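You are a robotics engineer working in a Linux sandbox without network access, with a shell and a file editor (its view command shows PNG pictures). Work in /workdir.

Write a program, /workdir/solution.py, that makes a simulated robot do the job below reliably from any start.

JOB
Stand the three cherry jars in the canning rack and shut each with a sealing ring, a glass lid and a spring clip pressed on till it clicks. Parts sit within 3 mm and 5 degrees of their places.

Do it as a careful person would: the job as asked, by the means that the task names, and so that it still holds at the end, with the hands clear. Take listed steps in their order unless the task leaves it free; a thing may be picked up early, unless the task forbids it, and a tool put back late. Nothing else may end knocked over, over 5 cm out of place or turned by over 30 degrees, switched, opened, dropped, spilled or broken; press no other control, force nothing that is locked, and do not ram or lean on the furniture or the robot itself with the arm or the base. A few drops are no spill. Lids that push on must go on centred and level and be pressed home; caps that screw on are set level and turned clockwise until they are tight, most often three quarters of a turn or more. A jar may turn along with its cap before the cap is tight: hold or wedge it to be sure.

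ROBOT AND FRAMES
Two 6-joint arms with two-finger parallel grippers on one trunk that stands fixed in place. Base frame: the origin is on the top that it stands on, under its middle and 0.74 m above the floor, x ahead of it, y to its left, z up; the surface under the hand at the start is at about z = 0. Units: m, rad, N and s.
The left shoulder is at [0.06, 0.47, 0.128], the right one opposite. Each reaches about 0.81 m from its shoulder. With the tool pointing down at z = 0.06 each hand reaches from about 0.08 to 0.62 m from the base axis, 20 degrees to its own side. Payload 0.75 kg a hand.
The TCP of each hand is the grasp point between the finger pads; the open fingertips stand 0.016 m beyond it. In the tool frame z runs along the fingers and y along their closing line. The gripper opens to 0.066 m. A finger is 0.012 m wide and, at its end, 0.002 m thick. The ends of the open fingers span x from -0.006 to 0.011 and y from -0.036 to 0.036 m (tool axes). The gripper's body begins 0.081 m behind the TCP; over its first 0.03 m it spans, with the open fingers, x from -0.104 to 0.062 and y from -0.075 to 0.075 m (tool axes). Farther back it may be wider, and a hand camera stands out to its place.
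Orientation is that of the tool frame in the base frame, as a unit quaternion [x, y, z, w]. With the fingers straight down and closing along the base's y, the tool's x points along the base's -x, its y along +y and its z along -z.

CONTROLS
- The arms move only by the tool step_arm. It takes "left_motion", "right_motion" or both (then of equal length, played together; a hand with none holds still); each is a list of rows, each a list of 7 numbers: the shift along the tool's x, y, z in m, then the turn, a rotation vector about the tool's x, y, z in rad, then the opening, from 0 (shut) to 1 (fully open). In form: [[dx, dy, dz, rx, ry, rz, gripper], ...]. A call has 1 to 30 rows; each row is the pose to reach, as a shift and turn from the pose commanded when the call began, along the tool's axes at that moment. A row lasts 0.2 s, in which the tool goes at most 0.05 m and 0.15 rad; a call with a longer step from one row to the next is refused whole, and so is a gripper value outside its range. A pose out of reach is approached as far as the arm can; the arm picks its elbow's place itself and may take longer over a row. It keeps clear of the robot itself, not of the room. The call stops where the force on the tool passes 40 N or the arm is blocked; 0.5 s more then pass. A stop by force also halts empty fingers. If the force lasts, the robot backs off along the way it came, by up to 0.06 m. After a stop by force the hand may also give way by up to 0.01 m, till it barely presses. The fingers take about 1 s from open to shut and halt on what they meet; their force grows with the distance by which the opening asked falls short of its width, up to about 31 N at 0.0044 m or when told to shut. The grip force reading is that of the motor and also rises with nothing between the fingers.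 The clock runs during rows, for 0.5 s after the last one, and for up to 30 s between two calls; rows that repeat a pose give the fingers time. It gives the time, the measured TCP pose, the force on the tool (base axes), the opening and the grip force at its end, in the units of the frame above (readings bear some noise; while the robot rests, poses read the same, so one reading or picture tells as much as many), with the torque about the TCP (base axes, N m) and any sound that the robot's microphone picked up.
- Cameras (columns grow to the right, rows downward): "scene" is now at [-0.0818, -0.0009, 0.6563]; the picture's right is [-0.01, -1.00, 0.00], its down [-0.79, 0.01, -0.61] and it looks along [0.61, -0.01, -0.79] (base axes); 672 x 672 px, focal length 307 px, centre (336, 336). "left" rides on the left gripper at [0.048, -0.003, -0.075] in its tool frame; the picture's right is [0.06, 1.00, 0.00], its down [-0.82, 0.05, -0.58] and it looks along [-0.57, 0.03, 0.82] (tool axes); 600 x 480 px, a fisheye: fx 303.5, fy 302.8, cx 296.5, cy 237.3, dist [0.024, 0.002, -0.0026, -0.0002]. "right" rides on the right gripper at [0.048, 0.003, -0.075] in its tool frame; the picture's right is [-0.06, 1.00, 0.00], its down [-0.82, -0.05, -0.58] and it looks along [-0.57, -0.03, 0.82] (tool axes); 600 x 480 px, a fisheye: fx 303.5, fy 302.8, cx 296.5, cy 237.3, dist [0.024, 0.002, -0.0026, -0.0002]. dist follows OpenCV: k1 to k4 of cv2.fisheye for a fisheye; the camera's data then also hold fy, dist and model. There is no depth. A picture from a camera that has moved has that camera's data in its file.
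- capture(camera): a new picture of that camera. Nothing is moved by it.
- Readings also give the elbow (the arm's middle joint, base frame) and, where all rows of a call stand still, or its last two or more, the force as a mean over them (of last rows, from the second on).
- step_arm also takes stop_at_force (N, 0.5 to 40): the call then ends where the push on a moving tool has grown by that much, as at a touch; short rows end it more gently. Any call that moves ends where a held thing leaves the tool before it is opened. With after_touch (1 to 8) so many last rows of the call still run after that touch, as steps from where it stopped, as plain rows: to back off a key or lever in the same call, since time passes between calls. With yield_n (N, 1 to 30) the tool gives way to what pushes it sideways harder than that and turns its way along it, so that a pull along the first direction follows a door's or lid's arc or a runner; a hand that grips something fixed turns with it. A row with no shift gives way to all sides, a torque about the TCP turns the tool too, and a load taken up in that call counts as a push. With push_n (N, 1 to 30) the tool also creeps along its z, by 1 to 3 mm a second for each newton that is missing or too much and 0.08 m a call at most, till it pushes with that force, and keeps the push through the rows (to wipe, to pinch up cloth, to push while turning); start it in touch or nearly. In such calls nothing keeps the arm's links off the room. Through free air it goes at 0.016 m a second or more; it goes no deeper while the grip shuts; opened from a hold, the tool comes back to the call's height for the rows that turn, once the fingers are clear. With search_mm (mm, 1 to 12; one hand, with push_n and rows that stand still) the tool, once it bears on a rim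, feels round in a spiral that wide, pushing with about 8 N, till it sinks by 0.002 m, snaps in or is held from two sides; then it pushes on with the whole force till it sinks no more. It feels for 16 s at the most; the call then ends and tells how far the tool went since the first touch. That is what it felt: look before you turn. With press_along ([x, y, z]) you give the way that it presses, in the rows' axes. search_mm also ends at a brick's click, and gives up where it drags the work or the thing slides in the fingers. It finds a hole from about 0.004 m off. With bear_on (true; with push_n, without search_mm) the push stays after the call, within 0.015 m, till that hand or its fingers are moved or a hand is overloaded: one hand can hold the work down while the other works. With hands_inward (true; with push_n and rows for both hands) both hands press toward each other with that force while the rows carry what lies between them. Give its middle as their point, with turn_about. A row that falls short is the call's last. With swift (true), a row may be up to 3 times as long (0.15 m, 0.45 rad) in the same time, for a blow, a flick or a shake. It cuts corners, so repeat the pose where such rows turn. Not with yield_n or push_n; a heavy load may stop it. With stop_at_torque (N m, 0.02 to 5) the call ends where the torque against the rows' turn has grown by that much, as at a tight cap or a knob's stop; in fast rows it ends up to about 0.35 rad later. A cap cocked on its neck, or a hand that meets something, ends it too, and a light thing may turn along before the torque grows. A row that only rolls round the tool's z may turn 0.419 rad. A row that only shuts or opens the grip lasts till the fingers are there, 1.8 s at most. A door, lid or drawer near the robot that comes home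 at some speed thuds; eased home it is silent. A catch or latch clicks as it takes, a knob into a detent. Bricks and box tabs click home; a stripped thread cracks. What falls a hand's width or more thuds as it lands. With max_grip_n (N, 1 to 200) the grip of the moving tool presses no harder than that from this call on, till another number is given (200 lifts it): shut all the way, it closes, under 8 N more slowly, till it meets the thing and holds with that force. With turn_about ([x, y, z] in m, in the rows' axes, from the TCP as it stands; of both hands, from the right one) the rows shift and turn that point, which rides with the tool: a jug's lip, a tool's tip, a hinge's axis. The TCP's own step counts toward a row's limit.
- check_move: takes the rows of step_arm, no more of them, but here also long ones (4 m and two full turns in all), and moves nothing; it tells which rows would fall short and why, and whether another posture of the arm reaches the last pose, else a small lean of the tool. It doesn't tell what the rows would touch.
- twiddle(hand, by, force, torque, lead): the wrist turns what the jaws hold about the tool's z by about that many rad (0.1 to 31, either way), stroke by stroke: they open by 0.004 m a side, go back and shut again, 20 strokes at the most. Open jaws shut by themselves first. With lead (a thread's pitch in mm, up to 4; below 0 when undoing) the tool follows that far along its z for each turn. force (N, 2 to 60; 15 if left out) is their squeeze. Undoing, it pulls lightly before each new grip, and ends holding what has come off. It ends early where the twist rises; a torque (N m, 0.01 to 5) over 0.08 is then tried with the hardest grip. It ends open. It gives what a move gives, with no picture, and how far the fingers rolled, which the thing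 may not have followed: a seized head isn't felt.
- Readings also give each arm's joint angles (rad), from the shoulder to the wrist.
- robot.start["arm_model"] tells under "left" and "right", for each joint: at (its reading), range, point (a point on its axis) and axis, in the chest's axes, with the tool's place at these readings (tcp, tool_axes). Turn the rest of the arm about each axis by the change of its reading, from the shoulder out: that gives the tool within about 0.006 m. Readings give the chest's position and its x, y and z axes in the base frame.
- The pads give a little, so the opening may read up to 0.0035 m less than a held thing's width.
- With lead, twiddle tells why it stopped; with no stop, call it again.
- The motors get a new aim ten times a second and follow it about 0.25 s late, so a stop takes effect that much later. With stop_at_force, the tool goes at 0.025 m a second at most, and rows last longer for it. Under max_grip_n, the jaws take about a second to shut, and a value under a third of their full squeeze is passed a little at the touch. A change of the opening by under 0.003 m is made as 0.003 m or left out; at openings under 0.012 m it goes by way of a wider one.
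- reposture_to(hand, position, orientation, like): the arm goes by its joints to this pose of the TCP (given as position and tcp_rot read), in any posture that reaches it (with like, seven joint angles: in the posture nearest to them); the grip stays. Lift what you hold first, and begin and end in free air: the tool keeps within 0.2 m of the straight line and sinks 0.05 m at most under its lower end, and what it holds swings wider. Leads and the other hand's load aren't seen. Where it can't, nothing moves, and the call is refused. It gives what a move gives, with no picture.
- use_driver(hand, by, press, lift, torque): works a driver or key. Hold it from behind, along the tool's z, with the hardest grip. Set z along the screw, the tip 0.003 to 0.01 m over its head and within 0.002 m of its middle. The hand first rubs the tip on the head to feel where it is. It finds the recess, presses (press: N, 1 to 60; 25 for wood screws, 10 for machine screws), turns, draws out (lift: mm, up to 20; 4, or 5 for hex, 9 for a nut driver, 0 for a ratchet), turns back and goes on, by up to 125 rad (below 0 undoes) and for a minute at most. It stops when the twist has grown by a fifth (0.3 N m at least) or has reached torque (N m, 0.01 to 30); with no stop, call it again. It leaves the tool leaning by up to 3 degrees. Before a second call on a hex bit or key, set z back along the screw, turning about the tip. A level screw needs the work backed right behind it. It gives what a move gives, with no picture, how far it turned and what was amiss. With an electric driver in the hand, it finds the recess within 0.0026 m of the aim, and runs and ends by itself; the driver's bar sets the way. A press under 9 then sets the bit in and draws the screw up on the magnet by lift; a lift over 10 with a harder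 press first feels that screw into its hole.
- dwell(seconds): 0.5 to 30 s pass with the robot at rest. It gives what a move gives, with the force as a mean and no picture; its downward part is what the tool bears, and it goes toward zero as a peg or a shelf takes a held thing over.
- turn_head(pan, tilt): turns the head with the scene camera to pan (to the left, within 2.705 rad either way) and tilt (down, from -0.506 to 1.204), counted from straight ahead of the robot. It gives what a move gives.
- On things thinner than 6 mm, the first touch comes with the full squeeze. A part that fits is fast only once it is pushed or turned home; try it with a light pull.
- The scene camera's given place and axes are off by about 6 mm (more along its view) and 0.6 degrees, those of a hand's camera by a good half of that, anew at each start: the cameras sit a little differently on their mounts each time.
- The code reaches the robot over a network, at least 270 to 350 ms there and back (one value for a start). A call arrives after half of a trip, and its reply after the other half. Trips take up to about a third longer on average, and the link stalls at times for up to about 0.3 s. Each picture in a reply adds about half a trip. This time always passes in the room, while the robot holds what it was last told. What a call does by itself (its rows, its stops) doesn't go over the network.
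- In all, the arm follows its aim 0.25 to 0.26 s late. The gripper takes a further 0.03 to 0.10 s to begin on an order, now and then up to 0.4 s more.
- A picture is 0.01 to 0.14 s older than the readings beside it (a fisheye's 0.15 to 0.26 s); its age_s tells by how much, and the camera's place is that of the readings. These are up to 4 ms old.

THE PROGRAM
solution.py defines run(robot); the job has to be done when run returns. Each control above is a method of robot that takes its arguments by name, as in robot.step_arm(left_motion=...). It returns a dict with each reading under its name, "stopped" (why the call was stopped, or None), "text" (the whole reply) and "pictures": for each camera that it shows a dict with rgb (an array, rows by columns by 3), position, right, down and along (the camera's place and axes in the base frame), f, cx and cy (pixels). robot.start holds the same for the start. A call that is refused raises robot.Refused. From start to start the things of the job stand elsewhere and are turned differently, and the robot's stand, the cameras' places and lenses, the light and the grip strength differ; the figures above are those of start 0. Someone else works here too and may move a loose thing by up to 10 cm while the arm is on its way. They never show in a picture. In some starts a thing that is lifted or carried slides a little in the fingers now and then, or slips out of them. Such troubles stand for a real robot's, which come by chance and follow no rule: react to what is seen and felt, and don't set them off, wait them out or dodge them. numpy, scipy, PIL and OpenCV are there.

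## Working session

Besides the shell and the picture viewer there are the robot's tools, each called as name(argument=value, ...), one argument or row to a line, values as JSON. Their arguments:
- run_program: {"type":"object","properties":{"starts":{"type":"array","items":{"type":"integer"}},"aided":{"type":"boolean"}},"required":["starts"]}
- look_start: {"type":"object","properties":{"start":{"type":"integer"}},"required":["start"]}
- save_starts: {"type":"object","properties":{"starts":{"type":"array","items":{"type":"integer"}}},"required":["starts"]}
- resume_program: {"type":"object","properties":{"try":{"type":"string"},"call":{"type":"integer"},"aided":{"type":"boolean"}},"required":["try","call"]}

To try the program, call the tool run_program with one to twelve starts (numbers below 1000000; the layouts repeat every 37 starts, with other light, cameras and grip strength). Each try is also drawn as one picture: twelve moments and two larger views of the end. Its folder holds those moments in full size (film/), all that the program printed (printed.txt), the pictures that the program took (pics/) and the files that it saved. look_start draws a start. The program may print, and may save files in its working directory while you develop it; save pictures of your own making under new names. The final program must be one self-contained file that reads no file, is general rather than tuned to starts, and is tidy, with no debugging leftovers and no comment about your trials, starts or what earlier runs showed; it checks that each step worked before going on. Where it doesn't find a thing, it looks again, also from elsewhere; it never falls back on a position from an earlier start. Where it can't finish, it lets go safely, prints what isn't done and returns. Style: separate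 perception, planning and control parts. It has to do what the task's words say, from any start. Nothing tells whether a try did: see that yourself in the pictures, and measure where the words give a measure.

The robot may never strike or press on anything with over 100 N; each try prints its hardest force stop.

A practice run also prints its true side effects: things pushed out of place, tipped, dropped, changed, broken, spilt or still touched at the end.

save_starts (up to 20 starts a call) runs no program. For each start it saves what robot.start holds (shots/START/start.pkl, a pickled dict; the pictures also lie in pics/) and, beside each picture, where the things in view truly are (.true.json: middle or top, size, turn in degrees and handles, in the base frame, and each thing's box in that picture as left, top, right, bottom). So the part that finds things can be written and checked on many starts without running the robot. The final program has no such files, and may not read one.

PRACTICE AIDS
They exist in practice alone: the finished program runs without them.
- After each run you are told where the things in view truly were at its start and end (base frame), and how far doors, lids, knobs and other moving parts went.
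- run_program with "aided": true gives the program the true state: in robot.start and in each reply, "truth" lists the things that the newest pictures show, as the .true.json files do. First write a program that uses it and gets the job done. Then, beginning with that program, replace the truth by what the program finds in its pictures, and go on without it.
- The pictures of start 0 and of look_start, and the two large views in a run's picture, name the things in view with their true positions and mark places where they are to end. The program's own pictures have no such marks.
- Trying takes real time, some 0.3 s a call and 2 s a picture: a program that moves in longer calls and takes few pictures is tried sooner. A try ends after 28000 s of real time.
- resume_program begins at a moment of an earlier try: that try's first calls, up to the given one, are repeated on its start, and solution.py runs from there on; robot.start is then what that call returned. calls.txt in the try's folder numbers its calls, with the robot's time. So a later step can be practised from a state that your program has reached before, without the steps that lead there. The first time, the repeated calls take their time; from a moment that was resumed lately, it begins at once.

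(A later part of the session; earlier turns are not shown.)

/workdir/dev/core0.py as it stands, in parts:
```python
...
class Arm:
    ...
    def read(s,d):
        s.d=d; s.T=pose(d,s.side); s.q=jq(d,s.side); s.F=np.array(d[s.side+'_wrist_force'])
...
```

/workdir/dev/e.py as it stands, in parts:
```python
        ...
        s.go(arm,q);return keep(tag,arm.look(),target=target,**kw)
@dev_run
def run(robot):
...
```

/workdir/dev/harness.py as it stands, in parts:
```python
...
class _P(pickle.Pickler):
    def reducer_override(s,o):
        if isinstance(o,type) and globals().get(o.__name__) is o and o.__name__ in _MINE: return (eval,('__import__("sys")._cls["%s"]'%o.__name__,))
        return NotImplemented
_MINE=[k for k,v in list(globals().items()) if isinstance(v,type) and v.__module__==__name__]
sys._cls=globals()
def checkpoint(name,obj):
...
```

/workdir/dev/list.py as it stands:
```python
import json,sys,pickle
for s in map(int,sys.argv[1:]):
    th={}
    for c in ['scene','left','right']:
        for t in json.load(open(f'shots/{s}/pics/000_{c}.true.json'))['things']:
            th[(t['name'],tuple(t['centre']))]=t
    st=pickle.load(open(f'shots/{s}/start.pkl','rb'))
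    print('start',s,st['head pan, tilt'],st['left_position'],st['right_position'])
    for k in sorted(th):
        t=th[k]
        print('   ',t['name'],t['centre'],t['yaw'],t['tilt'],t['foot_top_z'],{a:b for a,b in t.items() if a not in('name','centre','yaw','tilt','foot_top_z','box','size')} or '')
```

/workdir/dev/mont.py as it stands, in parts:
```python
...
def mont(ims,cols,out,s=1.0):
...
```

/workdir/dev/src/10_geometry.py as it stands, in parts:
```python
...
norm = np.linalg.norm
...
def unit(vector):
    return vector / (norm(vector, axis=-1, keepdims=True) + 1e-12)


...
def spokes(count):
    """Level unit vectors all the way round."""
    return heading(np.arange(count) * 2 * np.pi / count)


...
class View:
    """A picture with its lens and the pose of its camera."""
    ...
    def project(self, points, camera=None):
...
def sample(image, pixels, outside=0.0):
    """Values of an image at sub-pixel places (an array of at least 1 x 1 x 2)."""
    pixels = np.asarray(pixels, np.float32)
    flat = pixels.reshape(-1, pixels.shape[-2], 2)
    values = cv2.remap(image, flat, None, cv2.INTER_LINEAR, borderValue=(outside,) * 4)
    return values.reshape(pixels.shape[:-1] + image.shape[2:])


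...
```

```bash
cd /workdir && cat dev/src/60_control.py dev/build.py
```

```text
# =====================================================================================
# Control
# =====================================================================================

class Arm:
    """Drives one arm, allowing for the sag and the friction of its soft joints."""

    STIFFNESS = np.array([43.0, 265.0, 227.0, 10.4, 37.0, 10.4])
    SAG = np.array([0.0, 0.0026, 0.002, 0.015, 0.012, 0.0])
    FRICTION = np.array([0.002, 0.006, 0.005, 0.0035, 0.0035, 0.0035])
    LOAD_FRICTION = np.array([0.0, 0.0011, 0.0004, 0.0, 0.002, 0.0])
    ROW_SHIFT, ROW_TURN, MOST_ROWS = 0.048, 0.145, 30

    def __init__(self, robot, side):
        self.robot, self.side = robot, side
        self.model = ArmModel(robot.start, side)
        self.nominal = self.model.nominal
        self.opening = FULL_OPENING
        self.payload = 0.0
        self.bias = np.zeros(6)
        self.going = np.zeros(6)
        self.sounds = ""
        self._read(robot.start)
        self.wanted = self.q.copy()
        self.aim = None

    @property
    def tool(self):
        return self.model.tool(self.q)

    def _read(self, reply):
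        """Take the joint angles that best agree with all the readings."""
        nominal, side = self.nominal, self.side
        coarse = np.array(reply[side + "_joint angles"])[nominal.JOINTS] * nominal.sign
        axes = Rotation.from_quat(reply[side + "_tcp_rot"]).as_matrix()

        def misfit(q):
            elbow, _, tool = nominal.chain(q)
            twist = tool[:3, :3].T @ axes
            return np.r_[(tool[:3, 3] - reply[side + "_position"]) / 1e-4,
                         (twist - twist.T)[[2, 0, 1], [1, 2, 0]] / 1.4e-3,
                         (elbow - reply[side + "_elbow"]) / 3e-4, (q - coarse) / 6e-4]

        value, slope = slopes(misfit, coarse, np.full(6, 1e-5))
        self.q = coarse - np.linalg.lstsq(slope, value, rcond=None)[0]
        self.width = reply[side + "_gripper_width"]
        self.reply = reply
        self.sounds += " ".join(line for line in reply["text"].splitlines() if "sound" in line or "heard" in line)

    def _command(self, q):
        """The joint command that brings the joints to rest at q, given the way they are going."""
        self.going = np.clip(self.going + (q - self.wanted) / 0.002, -1, 1)
        self.wanted = q
        load = self.nominal.gravity(q, self.payload)
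        sag = self.SAG * self.nominal.gravity(q)
        sag += (load - self.nominal.gravity(q)) / self.STIFFNESS
        return q - sag + self.going * (self.FRICTION + self.LOAD_FRICTION * np.abs(load)) + self.bias

    def take_over(self):
        """Give the arm a known aim where it stands."""
        self.wanted, self.going, self.bias = self.q.copy(), np.zeros(6), np.zeros(6)
        command = self._command(self.wanted)
        self.aim = self.nominal.forward(command)
        self._read(self.robot.reposture_to(
            hand=self.side, position=self.aim[:3, 3].tolist(),
            orientation=Rotation.from_matrix(self.aim[:3, :3]).as_quat().tolist(),
            like=np.insert(command * self.nominal.sign, 2, 0.0).tolist()))

    def _send(self, aims, **options):
        """Play aims of the tool as rows, with rows between them where they lie far apart."""
        rows, last = [], self.aim
        for aim in aims:
            count = int(max(norm(aim[:3, 3] - last[:3, 3]) / self.ROW_SHIFT,
                            norm(to_rotvec(inv(last) @ aim)) / self.ROW_TURN)) + 1
            rows += [blend(last, aim, (k + 1) / count) for k in range(count)]
            last = aim
        for first in range(0, len(rows), self.MOST_ROWS):
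            chunk = rows[first:first + self.MOST_ROWS]
            steps = inv(self.aim) @ np.array(chunk)
            motion = np.c_[steps[:, :3, 3], to_rotvec(steps), np.full(len(chunk), self.opening / FULL_OPENING)]
            reply = self.robot.step_arm(**{self.side + "_motion": motion.tolist()}, **options)
            self._read(reply)
            self.aim = chunk[-1]
            if reply["stopped"]:
                self.take_over()
                raise Trouble(f"the {self.side} arm was stopped: {reply['stopped']}")

    def play(self, path, push=None):
        """Go through joint angles, one set a row; push is a force for the tool to exert."""
        commands = np.array([self._command(q) for q in path])
        if push is not None:
            commands += self.nominal.levers(path[-1], self.nominal.forward(path[-1])[:3, 3]) @ push / self.STIFFNESS
        self._send(self.nominal.forward(commands))

    def timed(self, corners, pace):
        """Rows along a path in joint space that start and end gently; pace is in metres a row."""
        dense = np.concatenate([corners[:1]] + [
            np.linspace(a, b, int(np.abs(b - a).max() / 0.04) + 2)[1:] for a, b in zip(corners, corners[1:])])
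        tools = self.nominal.forward(dense)
        lengths = np.maximum(norm(np.diff(tools[:, :3, 3], axis=0), axis=1),
                             norm(to_rotvec(inv(tools[:-1]) @ tools[1:]), axis=1) / 3.2)
        along = np.r_[0, np.cumsum(lengths + 1e-9)]
        count = max(2, int(np.ceil(along[-1] / pace)) + 1)
        speeds = np.minimum(1, np.minimum(np.arange(count) + 0.7, count - np.arange(count) - 0.3) / 1.7)
        marks = along[-1] * np.cumsum(speeds) / speeds.sum()
        return np.transpose([np.interp(marks, along, joint) for joint in dense.T])

    def travel(self, corners, pace=0.04):
        """Follow a path through free air."""
        self.bias = np.zeros(6)
        self.play(self.timed(np.asarray(corners), pace))
        if norm(self.tool[:3, 3] - self.model.tool(self.wanted)[:3, 3]) > 0.02:
            self.take_over()
            raise Trouble(f"the {self.side} arm fell short of its goal")

    def straight(self, start, goal, pace):
        """Joint angles, one set a row, along a straight line between two tool poses."""
        length = max(norm(goal[:3, 3] - start[:3, 3]), norm(to_rotvec(inv(start) @ goal)) / 3.2)
        count = max(1, int(np.ceil(length / pace - 1e-6)))
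        return [self.model.solve(blend(start, goal, (k + 1) / count), self.wanted) for k in range(count)]

    def slide(self, goal, pace=0.008, rest=0):
        """Move the tool along a straight line."""
        path = self.straight(self.model.tool(self.wanted), goal, pace)
        self.play(path + path[-1:] * rest)

    def miss(self, goal, point=(0.0, 0.0, 0.0)):
        """How far a point of the hand is from where it would be at the goal, and the twist."""
        tool = self.tool
        return apply(tool, point) - apply(goal, point), norm(to_rotvec(inv(goal) @ tool))

    def settle(self, goal, point=(0.0, 0.0, 0.0), within=0.0007, hop=0.016, tries=6, upright=0.0015):
        """Come down onto a pose in free air, again and again till a point of the hand is there."""
        above = shifted(goal, hop * Z)
        for _ in range(tries):
            rise = self.straight(self.model.tool(self.wanted), above, 0.016)
            fall = self.straight(above, goal, 0.005)
            self.play(rise + rise[-1:] + fall + fall[-1:] * 2)
            shift, twist = self.miss(goal, point)
            if norm(shift[:2]) < within and abs(shift[2]) < upright and twist < 0.015:
                break
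            self.bias += 0.7 * np.clip(self.wanted - self.q, -0.02, 0.02)
        return shift

    def grip(self, width, force=200):
        """Set the opening and wait for the fingers."""
        self.opening = float(np.clip(width, 0.0, FULL_OPENING))
        self._send([self.aim] * 3, max_grip_n=force)

    def look(self):
        """A picture of the hand's camera with the arm at rest."""
        self._read(self.robot.dwell(seconds=0.5))
        view = View(self.robot.capture(camera=self.side)["pictures"][self.side], self.model.camera(self.q))
        view.tool, view.width = self.tool, self.width
        return view
import sys,glob
src=''.join(open(f).read() for f in sorted(glob.glob('/workdir/dev/src/*.py')))
open('/workdir/dev/sol.py','w').write(src)
if len(sys.argv)>1:
    src+='\n\n'+open('/workdir/dev/harness.py').read()+'\n'+open(sys.argv[1]).read()
open('/workdir/solution.py','w').write(src)
```

```bash
cd /workdir && python3 - <<'E'
s=open('dev/harness.py').read()
s=s.replace("and o.__name__ in _MINE:","and o.__module__==__name__:").replace("_MINE=[k for k,v in list(globals().items()) if isinstance(v,type) and v.__module__==__name__]\n","")
open('dev/harness.py','w').write(s)
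E
cat > dev/mk.sh <<'E'
#!/bin/sh
# usage: mk.sh experiment.py
cd /workdir && cat dev/exp_common.py $1 > dev/e.py && python3 dev/build.py dev/e.py && python3 -m py_compile solution.py
E
chmod +x dev/mk.sh
python3 - <<'E'
s=open('/workdir/dev/e.py').read()
open('/workdir/dev/x1.py','w').write(s[s.index('@dev_run'):])
E
dev/mk.sh dev/x1.py; cat dev/mont.py; python3 dev/list.py 0; cat shots/0/pics/000_scene.true.json | head -c 2500
```

```text
import sys,cv2,numpy as np
def mont(ims,cols,out,s=1.0):
    ims=[cv2.imread(i) if isinstance(i,str) else i for i in ims]
    h=max(i.shape[0] for i in ims); w=max(i.shape[1] for i in ims)
    rows=(len(ims)+cols-1)//cols
    M=np.zeros((rows*h,cols*w,3),np.uint8)
    for k,i in enumerate(ims):
        if i.ndim==2: i=np.dstack([i]*3)
        M[k//cols*h:k//cols*h+i.shape[0],k%cols*w:k%cols*w+i.shape[1]]=i
    if s!=1: M=cv2.resize(M,None,fx=s,fy=s,interpolation=cv2.INTER_AREA if s<1 else cv2.INTER_CUBIC)
    cv2.imwrite(out,M)
if __name__=='__main__':
    mont(sys.argv[4:],int(sys.argv[2]),sys.argv[1],float(sys.argv[3]))
start 0 [-0.012, 0.915] [0.3385, 0.0988, 0.2137] [0.3524, -0.2218, 0.2143]
    canning rack [0.379, 0.043, 0.023] -82.0 0 [0.0, 0.045] 
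    clip board [0.388, 0.345, 0.019] -90.0 0 [0.0, 0.038] 
    glass lid [0.198, -0.282, 0.01] 170.0 0 [0.0, 0.019] 
    glass lid [0.216, -0.439, 0.01] -70.0 0 [0.0, 0.019] 
    glass lid [0.561, -0.272, 0.01] -164.0 0 [0.0, 0.019] 
    leaflet [0.652, 0.021, 0.133] -94.0 0 [0.0, 0.265] 
    open cherry jar [0.147, 0.328, 0.042] 149.0 0 [0.0, 0.085] 
    open cherry jar [0.161, 0.165, 0.042] 170.0 0 [0.0, 0.085] 
    open cherry jar [0.295, 0.379, 0.042] -119.0 0 [0.0, 0.085] 
    ring board [0.395, -0.247, 0.011] -89.0 0 [0.0, 0.022] 
    sealing ring [0.348, -0.159, 0.022] -89.0 0 [0.02, 0.023] 
    sealing ring [0.35, -0.249, 0.022] -89.0 0 [0.02, 0.023] 
    sealing ring [0.352, -0.339, 0.022] -89.0 0 [0.02, 0.023] 
    spring clip [0.318, 0.49, 0.011] -45.0 99 [-0.002, 0.024] 
    spring clip [0.323, 0.215, 0.012] 167.0 91 [-0.001, 0.024] 
    spring clip [0.401, 0.525, 0.007] 107.0 90 [0.0, 0.014] 
{"time_s": 0.0, "things": [{"name": "canning rack", "centre": [0.379, 0.043, 0.023], "size": [0.23, 0.23, 0.045], "yaw": -82.0, "tilt": 0, "foot_top_z": [0.0, 0.045], "box": [268, 316, 358, 390]}, {"name": "open cherry jar", "centre": [0.161, 0.165, 0.042], "size": [0.056, 0.056, 0.085], "yaw": 170.0, "tilt": 0, "foot_top_z": [0.0, 0.085], "box": [232, 407, 267, 448]}, {"name": "sealing ring", "centre": [0.348, -0.159, 0.022], "size": [0.057, 0.066, 0.003], "yaw": -89.0, "tilt": 0, "foot_top_z": [0.02, 0.023], "box": [383, 345, 406, 367]}, {"name": "glass lid", "centre": [0.198, -0.282, 0.01], "size": [0.056, 0.056, 0.019], "yaw": 170.0, "tilt": 0, "foot_top_z": [0.0, 0.019], "box": [445, 400, 472, 426]}, {"name": "open cherry jar", "centre": [0.147, 0.328, 0.042], "size": [0.056, 0.056, 0.085], "yaw": 149.0, "tilt": 0, "foot_top_z": [0.0, 0.085], "box": [143, 415, 189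, 457]}, {"name": "sealing ring", "centre": [0.35, -0.249, 0.022], "size": [0.057, 0.066, 0.003], "yaw": -89.0, "tilt": 0, "foot_top_z": [0.02, 0.023], "box": [418, 343, 442, 366]}, {"name": "glass lid", "centre": [0.216, -0.439, 0.01], "size": [0.056, 0.056, 0.019], "yaw": -70.0, "tilt": 0, "foot_top_z": [0.0, 0.019], "box": [511, 392, 539, 416]}, {"name": "open cherry jar", "centre": [0.295, 0.379, 0.042], "size": [0.056, 0.056, 0.085], "yaw": -119.0, "tilt": 0, "foot_top_z": [0.0, 0.085], "box": [144, 354, 184, 392]}, {"name": "sealing ring", "centre": [0.352, -0.339, 0.022], "size": [0.057, 0.066, 0.003], "yaw": -89.0, "tilt": 0, "foot_top_z": [0.02, 0.023], "box": [454, 342, 478, 364]}, {"name": "glass lid", "centre": [0.561, -0.272, 0.01], "size": [0.056, 0.056, 0.019], "yaw": -164.0, "tilt": 0, "foot_top_z": [0.0, 0.019], "box": [412, 291, 432, 304]}, {"name": "spring clip", "centre": [0.401, 0.525, 0.007], "size": [0.068, 0.014, 0.041], "yaw": 107.0, "tilt": 90, "foot_top_z": [0.0, 0.014], "box": [111, 338, 142, 357]}, {"name": "spring clip", "centre": [0.323, 0.215, 0.012], "size": [0.068, 0.014, 0.041], "yaw": 167.0, "tilt": 91, "foot_top_z": [-0.001, 0.024], "box": [233, 356, 255, 383]}, {"name": "spring clip", "centre": [0.318, 0.49, 0.011], "size": [0.068, 0.014, 0.041], "yaw": -45.0, "tilt": 99, "foot_top_z": [-0.002, 0.024], "box": [108, 357, 142, 384]}, {"name": "ring board", "centre": [0.395, -0.247, 0.011], "size": [0.27, 0.21, 0.022], "yaw": -89.0, "tilt": 0, "foot_top_z": [0.0, 0.022], "box": [368, 312, 489, 382]}, {"name": "clip board", "centre": [0.388, 0.345, 0.019], "s
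```

run_program(
  starts=[0],
  aided=true,
)

```text
start 0: the program ran to its end; ended at 389 s after 173 calls; force stops 0; side effects: none; picture: runs/009_start0/film.png
truly, at the start (base frame, m): canning rack middle [0.379, 0.043, 0.023], turned -82.0 degrees; open cherry jar middle [0.161, 0.165, 0.042], turned 170.0 degrees; sealing ring middle [0.348, -0.159, 0.022], turned -89.0 degrees; glass lid middle [0.198, -0.282, 0.01], turned 170.0 degrees; open cherry jar middle [0.147, 0.328, 0.042], turned 149.0 degrees; sealing ring middle [0.35, -0.249, 0.022], turned -89.0 degrees; glass lid middle [0.216, -0.439, 0.01], turned -70.0 degrees; open cherry jar middle [0.295, 0.379, 0.042], turned -119.0 degrees; sealing ring middle [0.352, -0.339, 0.022], turned -89.0 degrees; glass lid middle [0.561, -0.272, 0.01], turned -164.0 degrees; spring clip middle [0.401, 0.525, 0.007], turned 107.0 degrees; spring clip middle [0.323, 0.215, 0.012], turned 167.0 degrees; spring clip middle [0.318, 0.49, 0.011], turned -45.0 degrees; ring board middle [0.395, -0.247, 0.011], turned -89.0 degrees; clip board middle [0.388, 0.345, 0.019], turned -90.0 degrees; leaflet middle [0.652, 0.021, 0.133], turned -94.0 degrees
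truly, at the end (base frame, m): canning rack middle [0.379, 0.043, 0.023], turned -82.0 degrees; open cherry jar middle [0.161, 0.165, 0.042], turned 170.0 degrees; sealing ring middle [0.348, -0.159, 0.022], turned -89.0 degrees; glass lid middle [0.198, -0.282, 0.01], turned 170.0 degrees; open cherry jar middle [0.147, 0.328, 0.042], turned 149.0 degrees; sealing ring middle [0.35, -0.249, 0.022], turned -89.0 degrees; glass lid middle [0.216, -0.439, 0.01], turned -70.0 degrees; open cherry jar middle [0.295, 0.379, 0.042], turned -119.0 degrees; sealing ring middle [0.352, -0.339, 0.022], turned -89.0 degrees; glass lid middle [0.561, -0.272, 0.01], turned -164.0 degrees; spring clip middle [0.401, 0.525, 0.007], turned 107.0 degrees; spring clip middle [0.323, 0.215, 0.012], turned 167.0 degrees; spring clip middle [0.318, 0.49, 0.011], turned -45.0 degrees; ring board middle [0.395, -0.247, 0.011], turned -89.0 degrees; clip board middle [0.388, 0.345, 0.019], turned -90.0 degrees; leaflet middle [0.652, 0.021, 0.133], turned -94.0 degrees
left 0 58 pred err [ 0.5  1.8 -2.3] [ 0.04 -0.59  2.85] fit 0.29 track [ 1.  1.  4. -6. -3.  7.]
left 1 59 pred err [-1.4 -3.5  0.4] [-0.05  0.74  0.37] fit 0.31 track [-0. -2.  6. -0. -2. -1.]
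left 2 67 pred err [-3.2  0.6 -2.1] [ 0.01 -0.21 -0.05] fit 0.32 track [ 0.  1.  1.  4. -2. -2.]
left 3 64 pred err [0.3 0.4 0.6] [ 0.09  0.01 -0.07] fit 0.32 track [ 4.  2. -1. -4. -3. -5.]
left 4 58 pred err [0.5 0.1 0.3] [-0.03 -0.06 -0.05] fit 0.32 track [-2.  0.  1.  6. -1.  2.]
left 5 55 pred err [ 0.3  0.3 -0.3] [-0.11 -0.   -0.04] fit 0.32 track [ 2.  1.  6. -4. -5.  4.]
left 6 63 pred err [ 0.1  0.4 -0.1] [ 0.05 -0.02 -0.07] fit 0.32 track [ 2.  3.  1. -7.  5.  1.]
left 7 63 pred err [-0.3  0.4 -0.3] [ 0.03 -0.08 -0.04] fit 0.32 track [ 2.  4. -1. -7.  6.  1.]
left 8 57 pred err [ 0.2 -0.2  0. ] [-0.02  0.09  0.03] fit 0.32 track [-1. -2.  4.  0. -2.  1.]
[-4.9 -2.1 -4.9 21.3  4.1 36.9 -0.8 -1.4 -6.   0.7  3.8 -1.2  0.6  1.5 -4.1 -2.7  2.2  2.7]
right 0 58 pred err [-0.9 -1.4 -2.6] [-3.05  1.46 -4.88] fit 0.33 track [ 3.  5. -5. -2.  1. -1.]
right 1 38 pred err [-2.1  8.4 -0.8] [ 0.39 -0.3  -0.63] fit 0.33 track [  2.   7. -13.  -2.  11.   2.]
right 2 59 pred err [-1.2 -1.6 -1. ] [-0.42  0.24  0.16] fit 0.34 track [ 2.  2. -0.  4. -4.  6.]
right 3 64 pred err [ 0.6 -0.2 -0.2] [-0.2  -0.1   0.13] fit 0.35 track [-1.  2.  0. -6.  2.  2.]
right 4 56 pred err [-0.1 -0.1  0.2] [-0.    0.04  0.05] fit 0.35 track [-2.  2.  1. -0. -1. -2.]
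right 5 53 pred err [-0.4  0.5  0.2] [-0.11 -0.06 -0.03] fit 0.35 track [ 1.  2.  0. -1.  0. -6.]
right 6 59 pred err [ 1.2 -0.3 -0.2] [ 0.12 -0.25 -0.09] fit 0.35 track [-3.  3. -2.  3.  6. -4.]
right 7 63 pred err [-0.1 -0.2  0.3] [ 0.05  0.01 -0.04] fit 0.35 track [ 0.  2.  1.  3. -5.  0.]
right 8 56 pred err [-0.7  0.3  0.2] [-0.17  0.01 -0.08] fit 0.35 track [-1.  1.  2.  9.  1. -6.]
[ 16.3   5.6  -9.2 -59.2  -2.4 -58.2  -2.1   1.7  -6.2  -2.1  -2.3   4.1  -5.1   1.7   0.2   1.9  -1.8  -2.1]
CHECKPOINT cal call 61 t 147.7
no view open cherry jar -1.2510142737926122 1.3
no view spring clip 1.7299131231582194 0.6
no view spring clip 3.2999131231582197 0.5
no view spring clip 1.7299131231582194 1.15
no view spring clip 0.1599131231582194 1.3
no view glass lid 0.9375864498705618 1.3
no view sealing ring 0.6511806067547231 1.3
calls 173 real 320 cpu 18
```

```bash
cd /workdir && cat > dev/lib.py <<'E'
import sys,pickle,glob,json
sys.path.insert(0,'/workdir/dev')
exec(''.join(open(f).read() for f in sorted(glob.glob('/workdir/dev/src/*.py'))))
from mont import mont
np.set_printoptions(precision=4,suppress=True,linewidth=200)
deg=np.degrees
def load(run):
    d=pickle.load(open(glob.glob(f'/workdir/runs/{run}*/log.pkl')[0],'rb'))
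    for v in d['views']:
        w=View.__new__(View); vars(w).update(v['view']); w.rgb=w.rgb.astype(np.float32); v['view']=w
    return d
def bgr(v): return np.ascontiguousarray(np.clip(v.rgb,0,255).astype(np.uint8)[...,::-1])
def crop(v,p,half=100,s=2,draw=None,gain=1):
    c=v.project(np.array(p)); M=np.array([[s,0,-s*(c[0]-half)],[0,s,-s*(c[1]-half)]])
    im=cv2.warpAffine(np.clip(bgr(v)*float(gain),0,255).astype(np.uint8),M,(int(2*half*s),int(2*half*s)),flags=cv2.INTER_CUBIC)
    for pts,col in (draw or []):
        px=v.project(pts).reshape(-1,2)@M[:,:2].T+M[:,2]
        for x in px:
            if np.all(np.abs(x)<5000): cv2.circle(im,tuple(np.rint(x*8).astype(int).tolist()),6,col,-1,cv2.LINE_AA,3)
    return im
E
cat > dev/a.py <<'E'
from lib import *
d=load('009')
for name in ('open cherry jar','spring clip','glass lid','sealing ring'):
    V=[v for v in d['views'] if v['tag']==name]
    mont([crop(v['view'],v['target'],110,2) for v in V],3,'v/%s.png'%name.split()[-1])
mont([bgr(v['view']) for v in d['views'] if v['tag']=='hand'],2,'v/hand.png',1.3)
E
cd dev && python3 a.py
```

```text
(no output)
```

View /workdir/dev/v/jar.png

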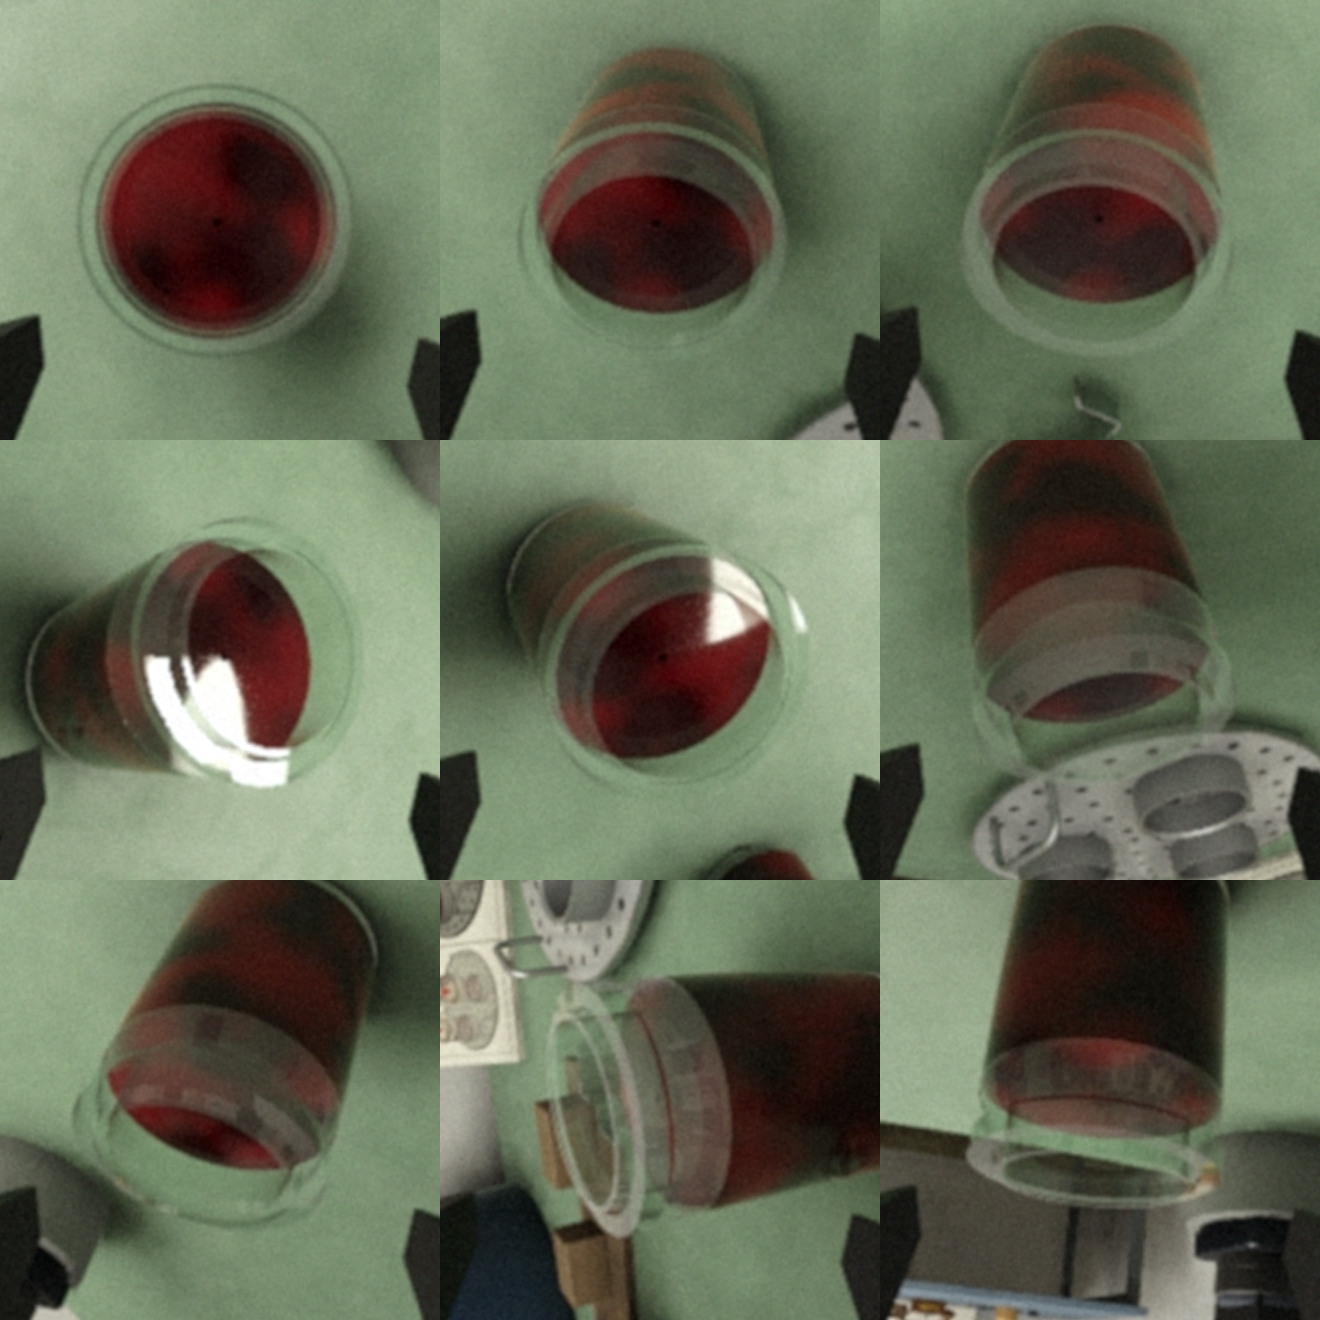

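View /workdir/dev/v/clip.png

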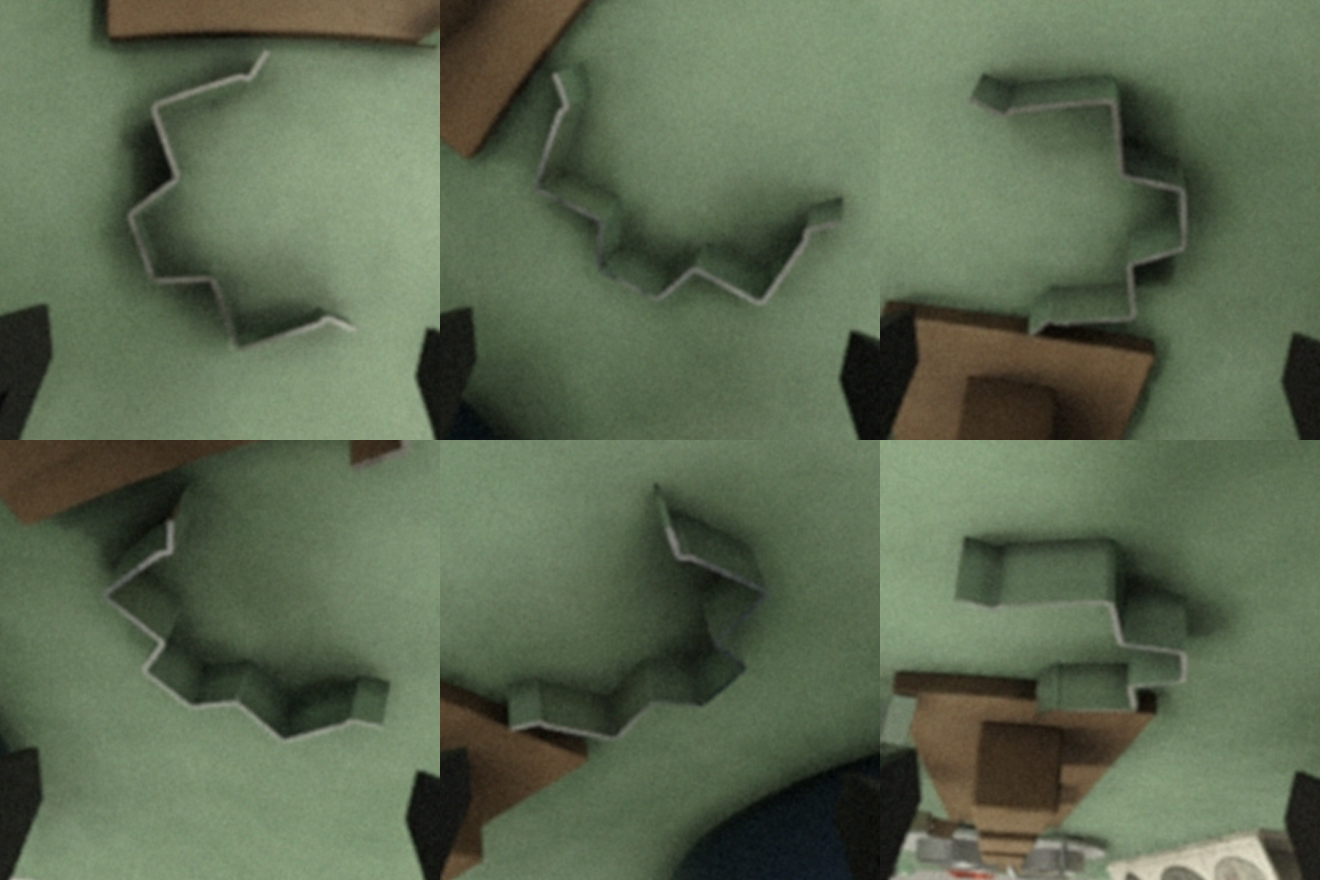

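View /workdir/dev/v/lid.png

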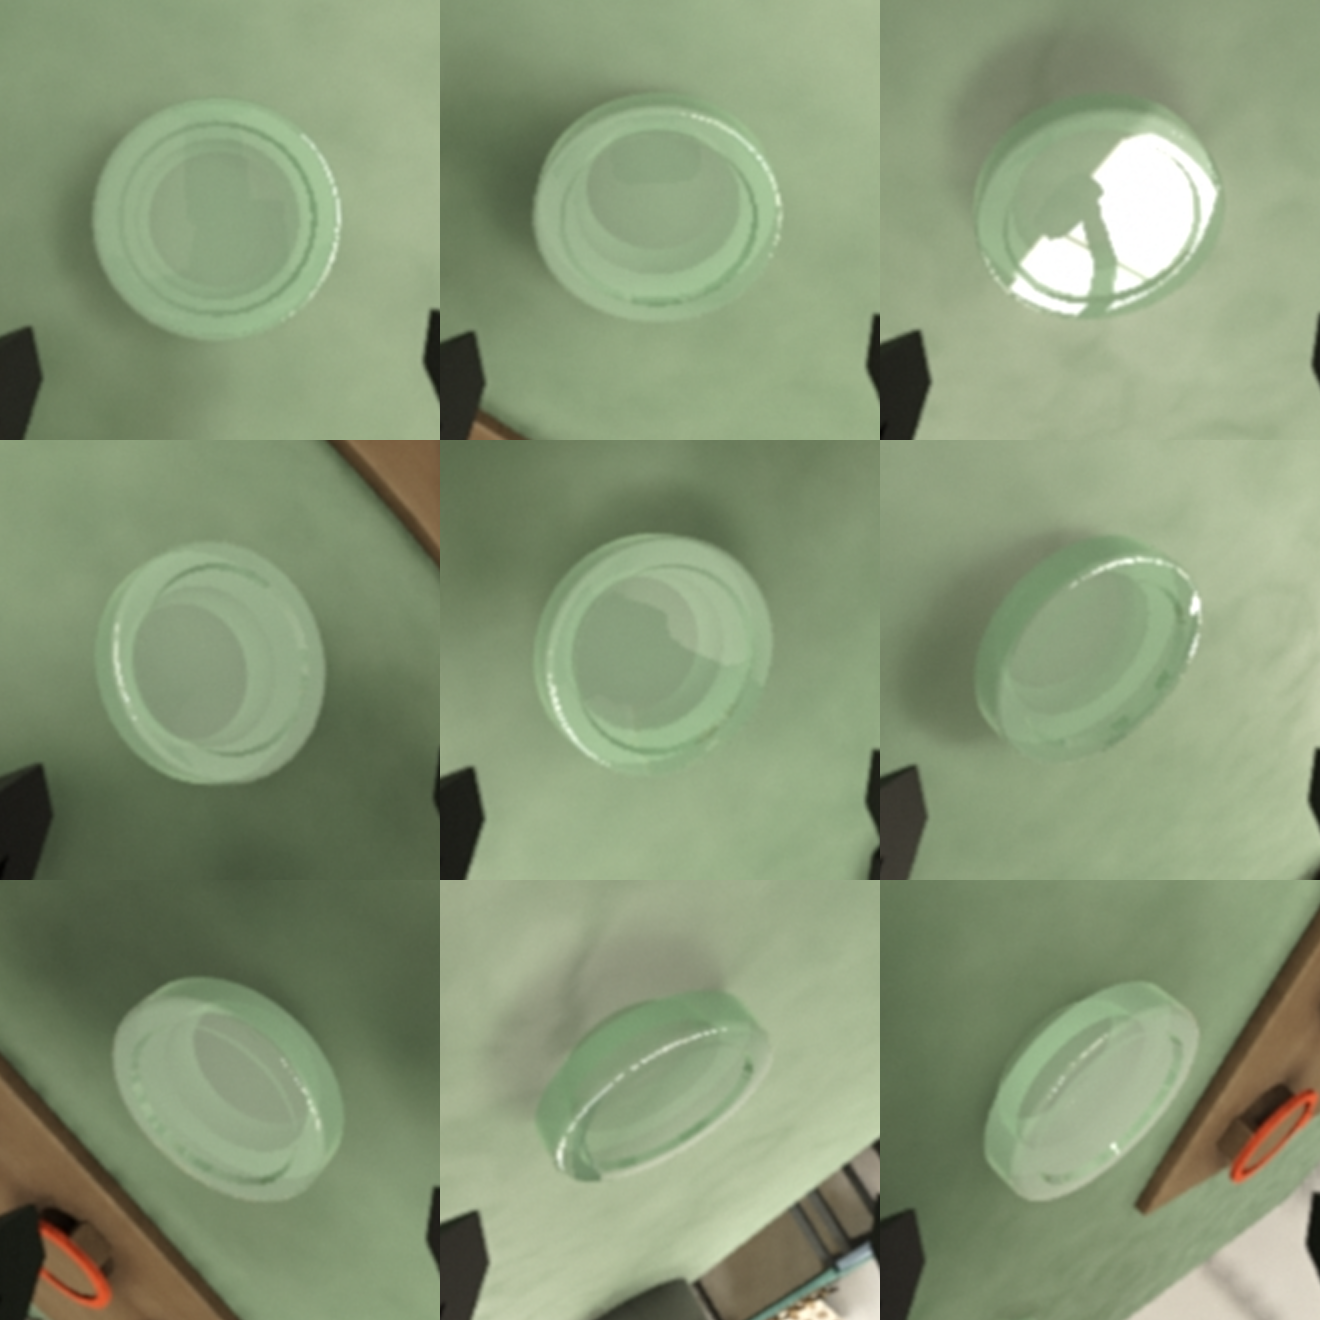

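View /workdir/dev/v/ring.png

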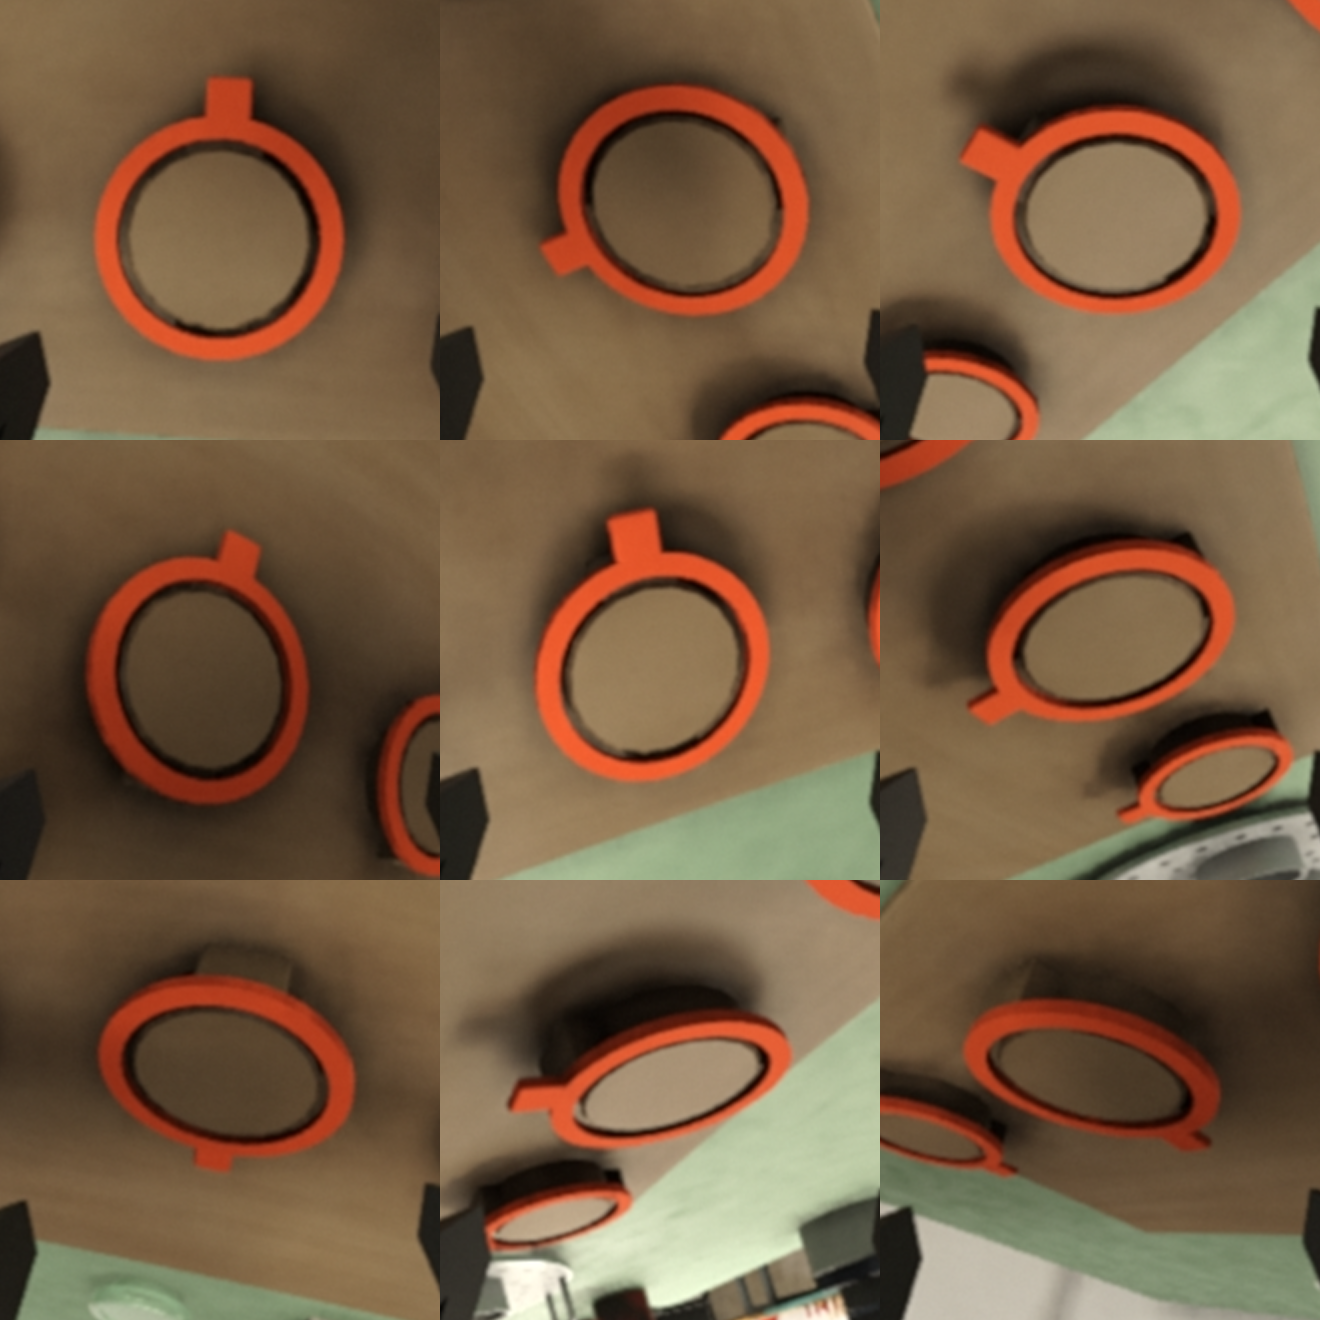

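View /workdir/dev/v/hand.png

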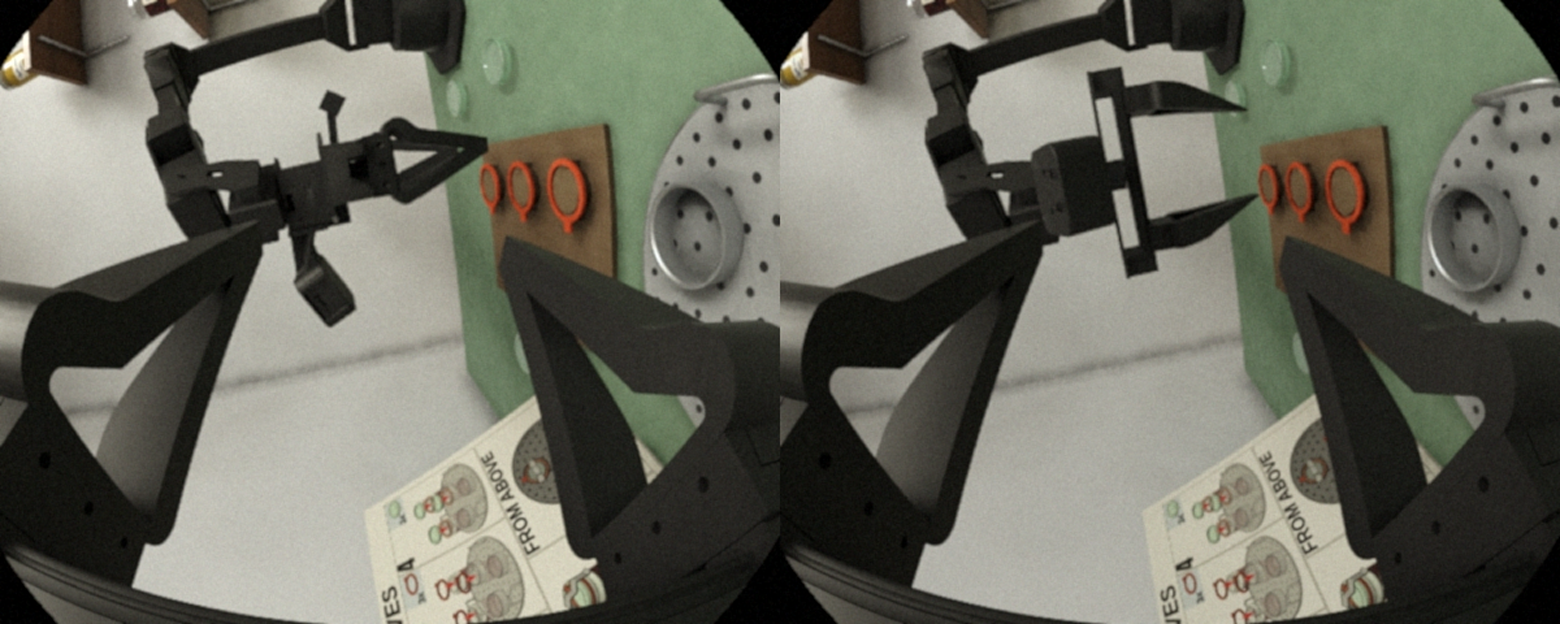

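```bash
cd /workdir/dev && cat > a.py <<'E'
from lib import *
from scipy.optimize import minimize
d=load('009')
def prep(v):
    g=cv2.GaussianBlur(np.log(np.minimum(v.rgb,200)+12),(0,0),.7)
    v.gx=cv2.Sobel(g,cv2.CV_32F,1,0)/8;v.gy=cv2.Sobel(g,cv2.CV_32F,0,1)/8
S=spokes(90);T=np.cross(Z,S)
def resp(V,c,R,Zs,cap):
    out=0
    for v in V:
        P=c+R[:,None,None]*S+Zs[:,None,None]*Z
        p=v.project(P);t=unit(v.project(P+1e-4*T)-p)
        g=sample(v.gx,p)*t[...,1:]-sample(v.gy,p)*t[...,:1]
        g=ndimage.uniform_filter1d(g,5,axis=1,mode='wrap')
        out=out+np.sqrt(np.minimum(norm(g,axis=-1),cap)).mean(1)
    return out/len(V)
ims=[]
for name,z0,z1,cap in (('open cherry jar',.05,.095,.08),('glass lid',-.005,.04,.03),('sealing ring',0,.045,.3)):
    V=[v['view'] for v in d['views'] if v['tag']==name];t=[v['t'] for v in d['views'] if v['tag']==name][0]
    for v in V:prep(v)
    c=np.array(t['centre'])*[1,1,0]
    r,z=np.meshgrid(np.arange(.012,.034,.0002),np.arange(z1,z0,-.0002))
    sub=(slice(None,None,3),)*2
    f=lambda x:-np.mean(resp(V,c+[x[0]/1e3,x[1]/1e3,0],r[sub].ravel(),z[sub].ravel(),cap)**6)*1e5
    o=minimize(f,[0,0],method='Nelder-Mead',options=dict(initial_simplex=[[0,0],[1,0],[0,1]],xatol=.05,fatol=1))
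    print(name,'offset mm',o.x)
    m=resp(V,c+[o.x[0]/1e3,o.x[1]/1e3,0],r.ravel(),z.ravel(),cap).reshape(r.shape).astype(np.float32)
    top=(m>=cv2.dilate(m,np.ones((7,5))))
    for k in np.argsort(-m[top])[:12]: print('   r %.1f z %.1f  %.3f'%(r[top][k]*1e3,z[top][k]*1e3,m[top][k]))
    im=cv2.applyColorMap(np.uint8(255*(m-m.min())/np.ptp(m)),cv2.COLORMAP_TURBO);im=cv2.resize(im,None,fx=4,fy=4)
    for zz in np.arange(np.ceil(z0*200)/200,z1,.005): cv2.putText(im,'-%d'%round(zz*1e3),(0,int((z1-zz)/.00005)+6),0,.5,(255,255,255))
    for rr in (15,20,25,30): cv2.putText(im,'|%d'%rr,(int((rr-12)/.05),20),0,.5,(255,255,255))
    ims.append(im)
mont(ims,3,'v/a.png')
E
python3 a.py
```

```text
open cherry jar offset mm [-0.658  -0.6597]
   r 27.6 z 58.4  0.269
   r 20.0 z 79.6  0.248
   r 25.2 z 60.4  0.234
   r 25.6 z 69.6  0.233
   r 23.8 z 63.0  0.231
   r 28.0 z 77.0  0.228
   r 20.6 z 61.0  0.223
   r 27.4 z 50.2  0.222
   r 22.8 z 76.4  0.221
   r 23.8 z 55.6  0.218
   r 22.2 z 79.6  0.216
   r 26.0 z 53.2  0.216
glass lid offset mm [ 0.3312 -0.6265]
   r 27.6 z 12.8  0.165
   r 28.0 z 3.8  0.152
   r 21.0 z 11.8  0.143
   r 22.4 z 13.2  0.142
   r 19.4 z 4.0  0.141
   r 22.2 z 11.0  0.138
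   r 26.4 z 8.8  0.138
   r 22.0 z 12.0  0.138
   r 17.0 z -4.8  0.131
   r 21.6 z 9.4  0.130
   r 23.8 z 7.4  0.127
   r 20.6 z 16.2  0.123
sealing ring offset mm [-4.3215 -0.0166]
   r 23.2 z 18.6  0.534
   r 20.8 z 17.6  0.519
   r 28.6 z 18.2  0.421
   r 18.8 z 29.6  0.251
   r 23.4 z 0.4  0.250
   r 26.8 z 24.8  0.235
   r 26.2 z 29.4  0.232
   r 21.0 z 31.6  0.225
   r 13.2 z 29.8  0.221
   r 16.6 z 0.2  0.198
   r 17.0 z 41.2  0.193
   r 19.0 z 1.4  0.192
```

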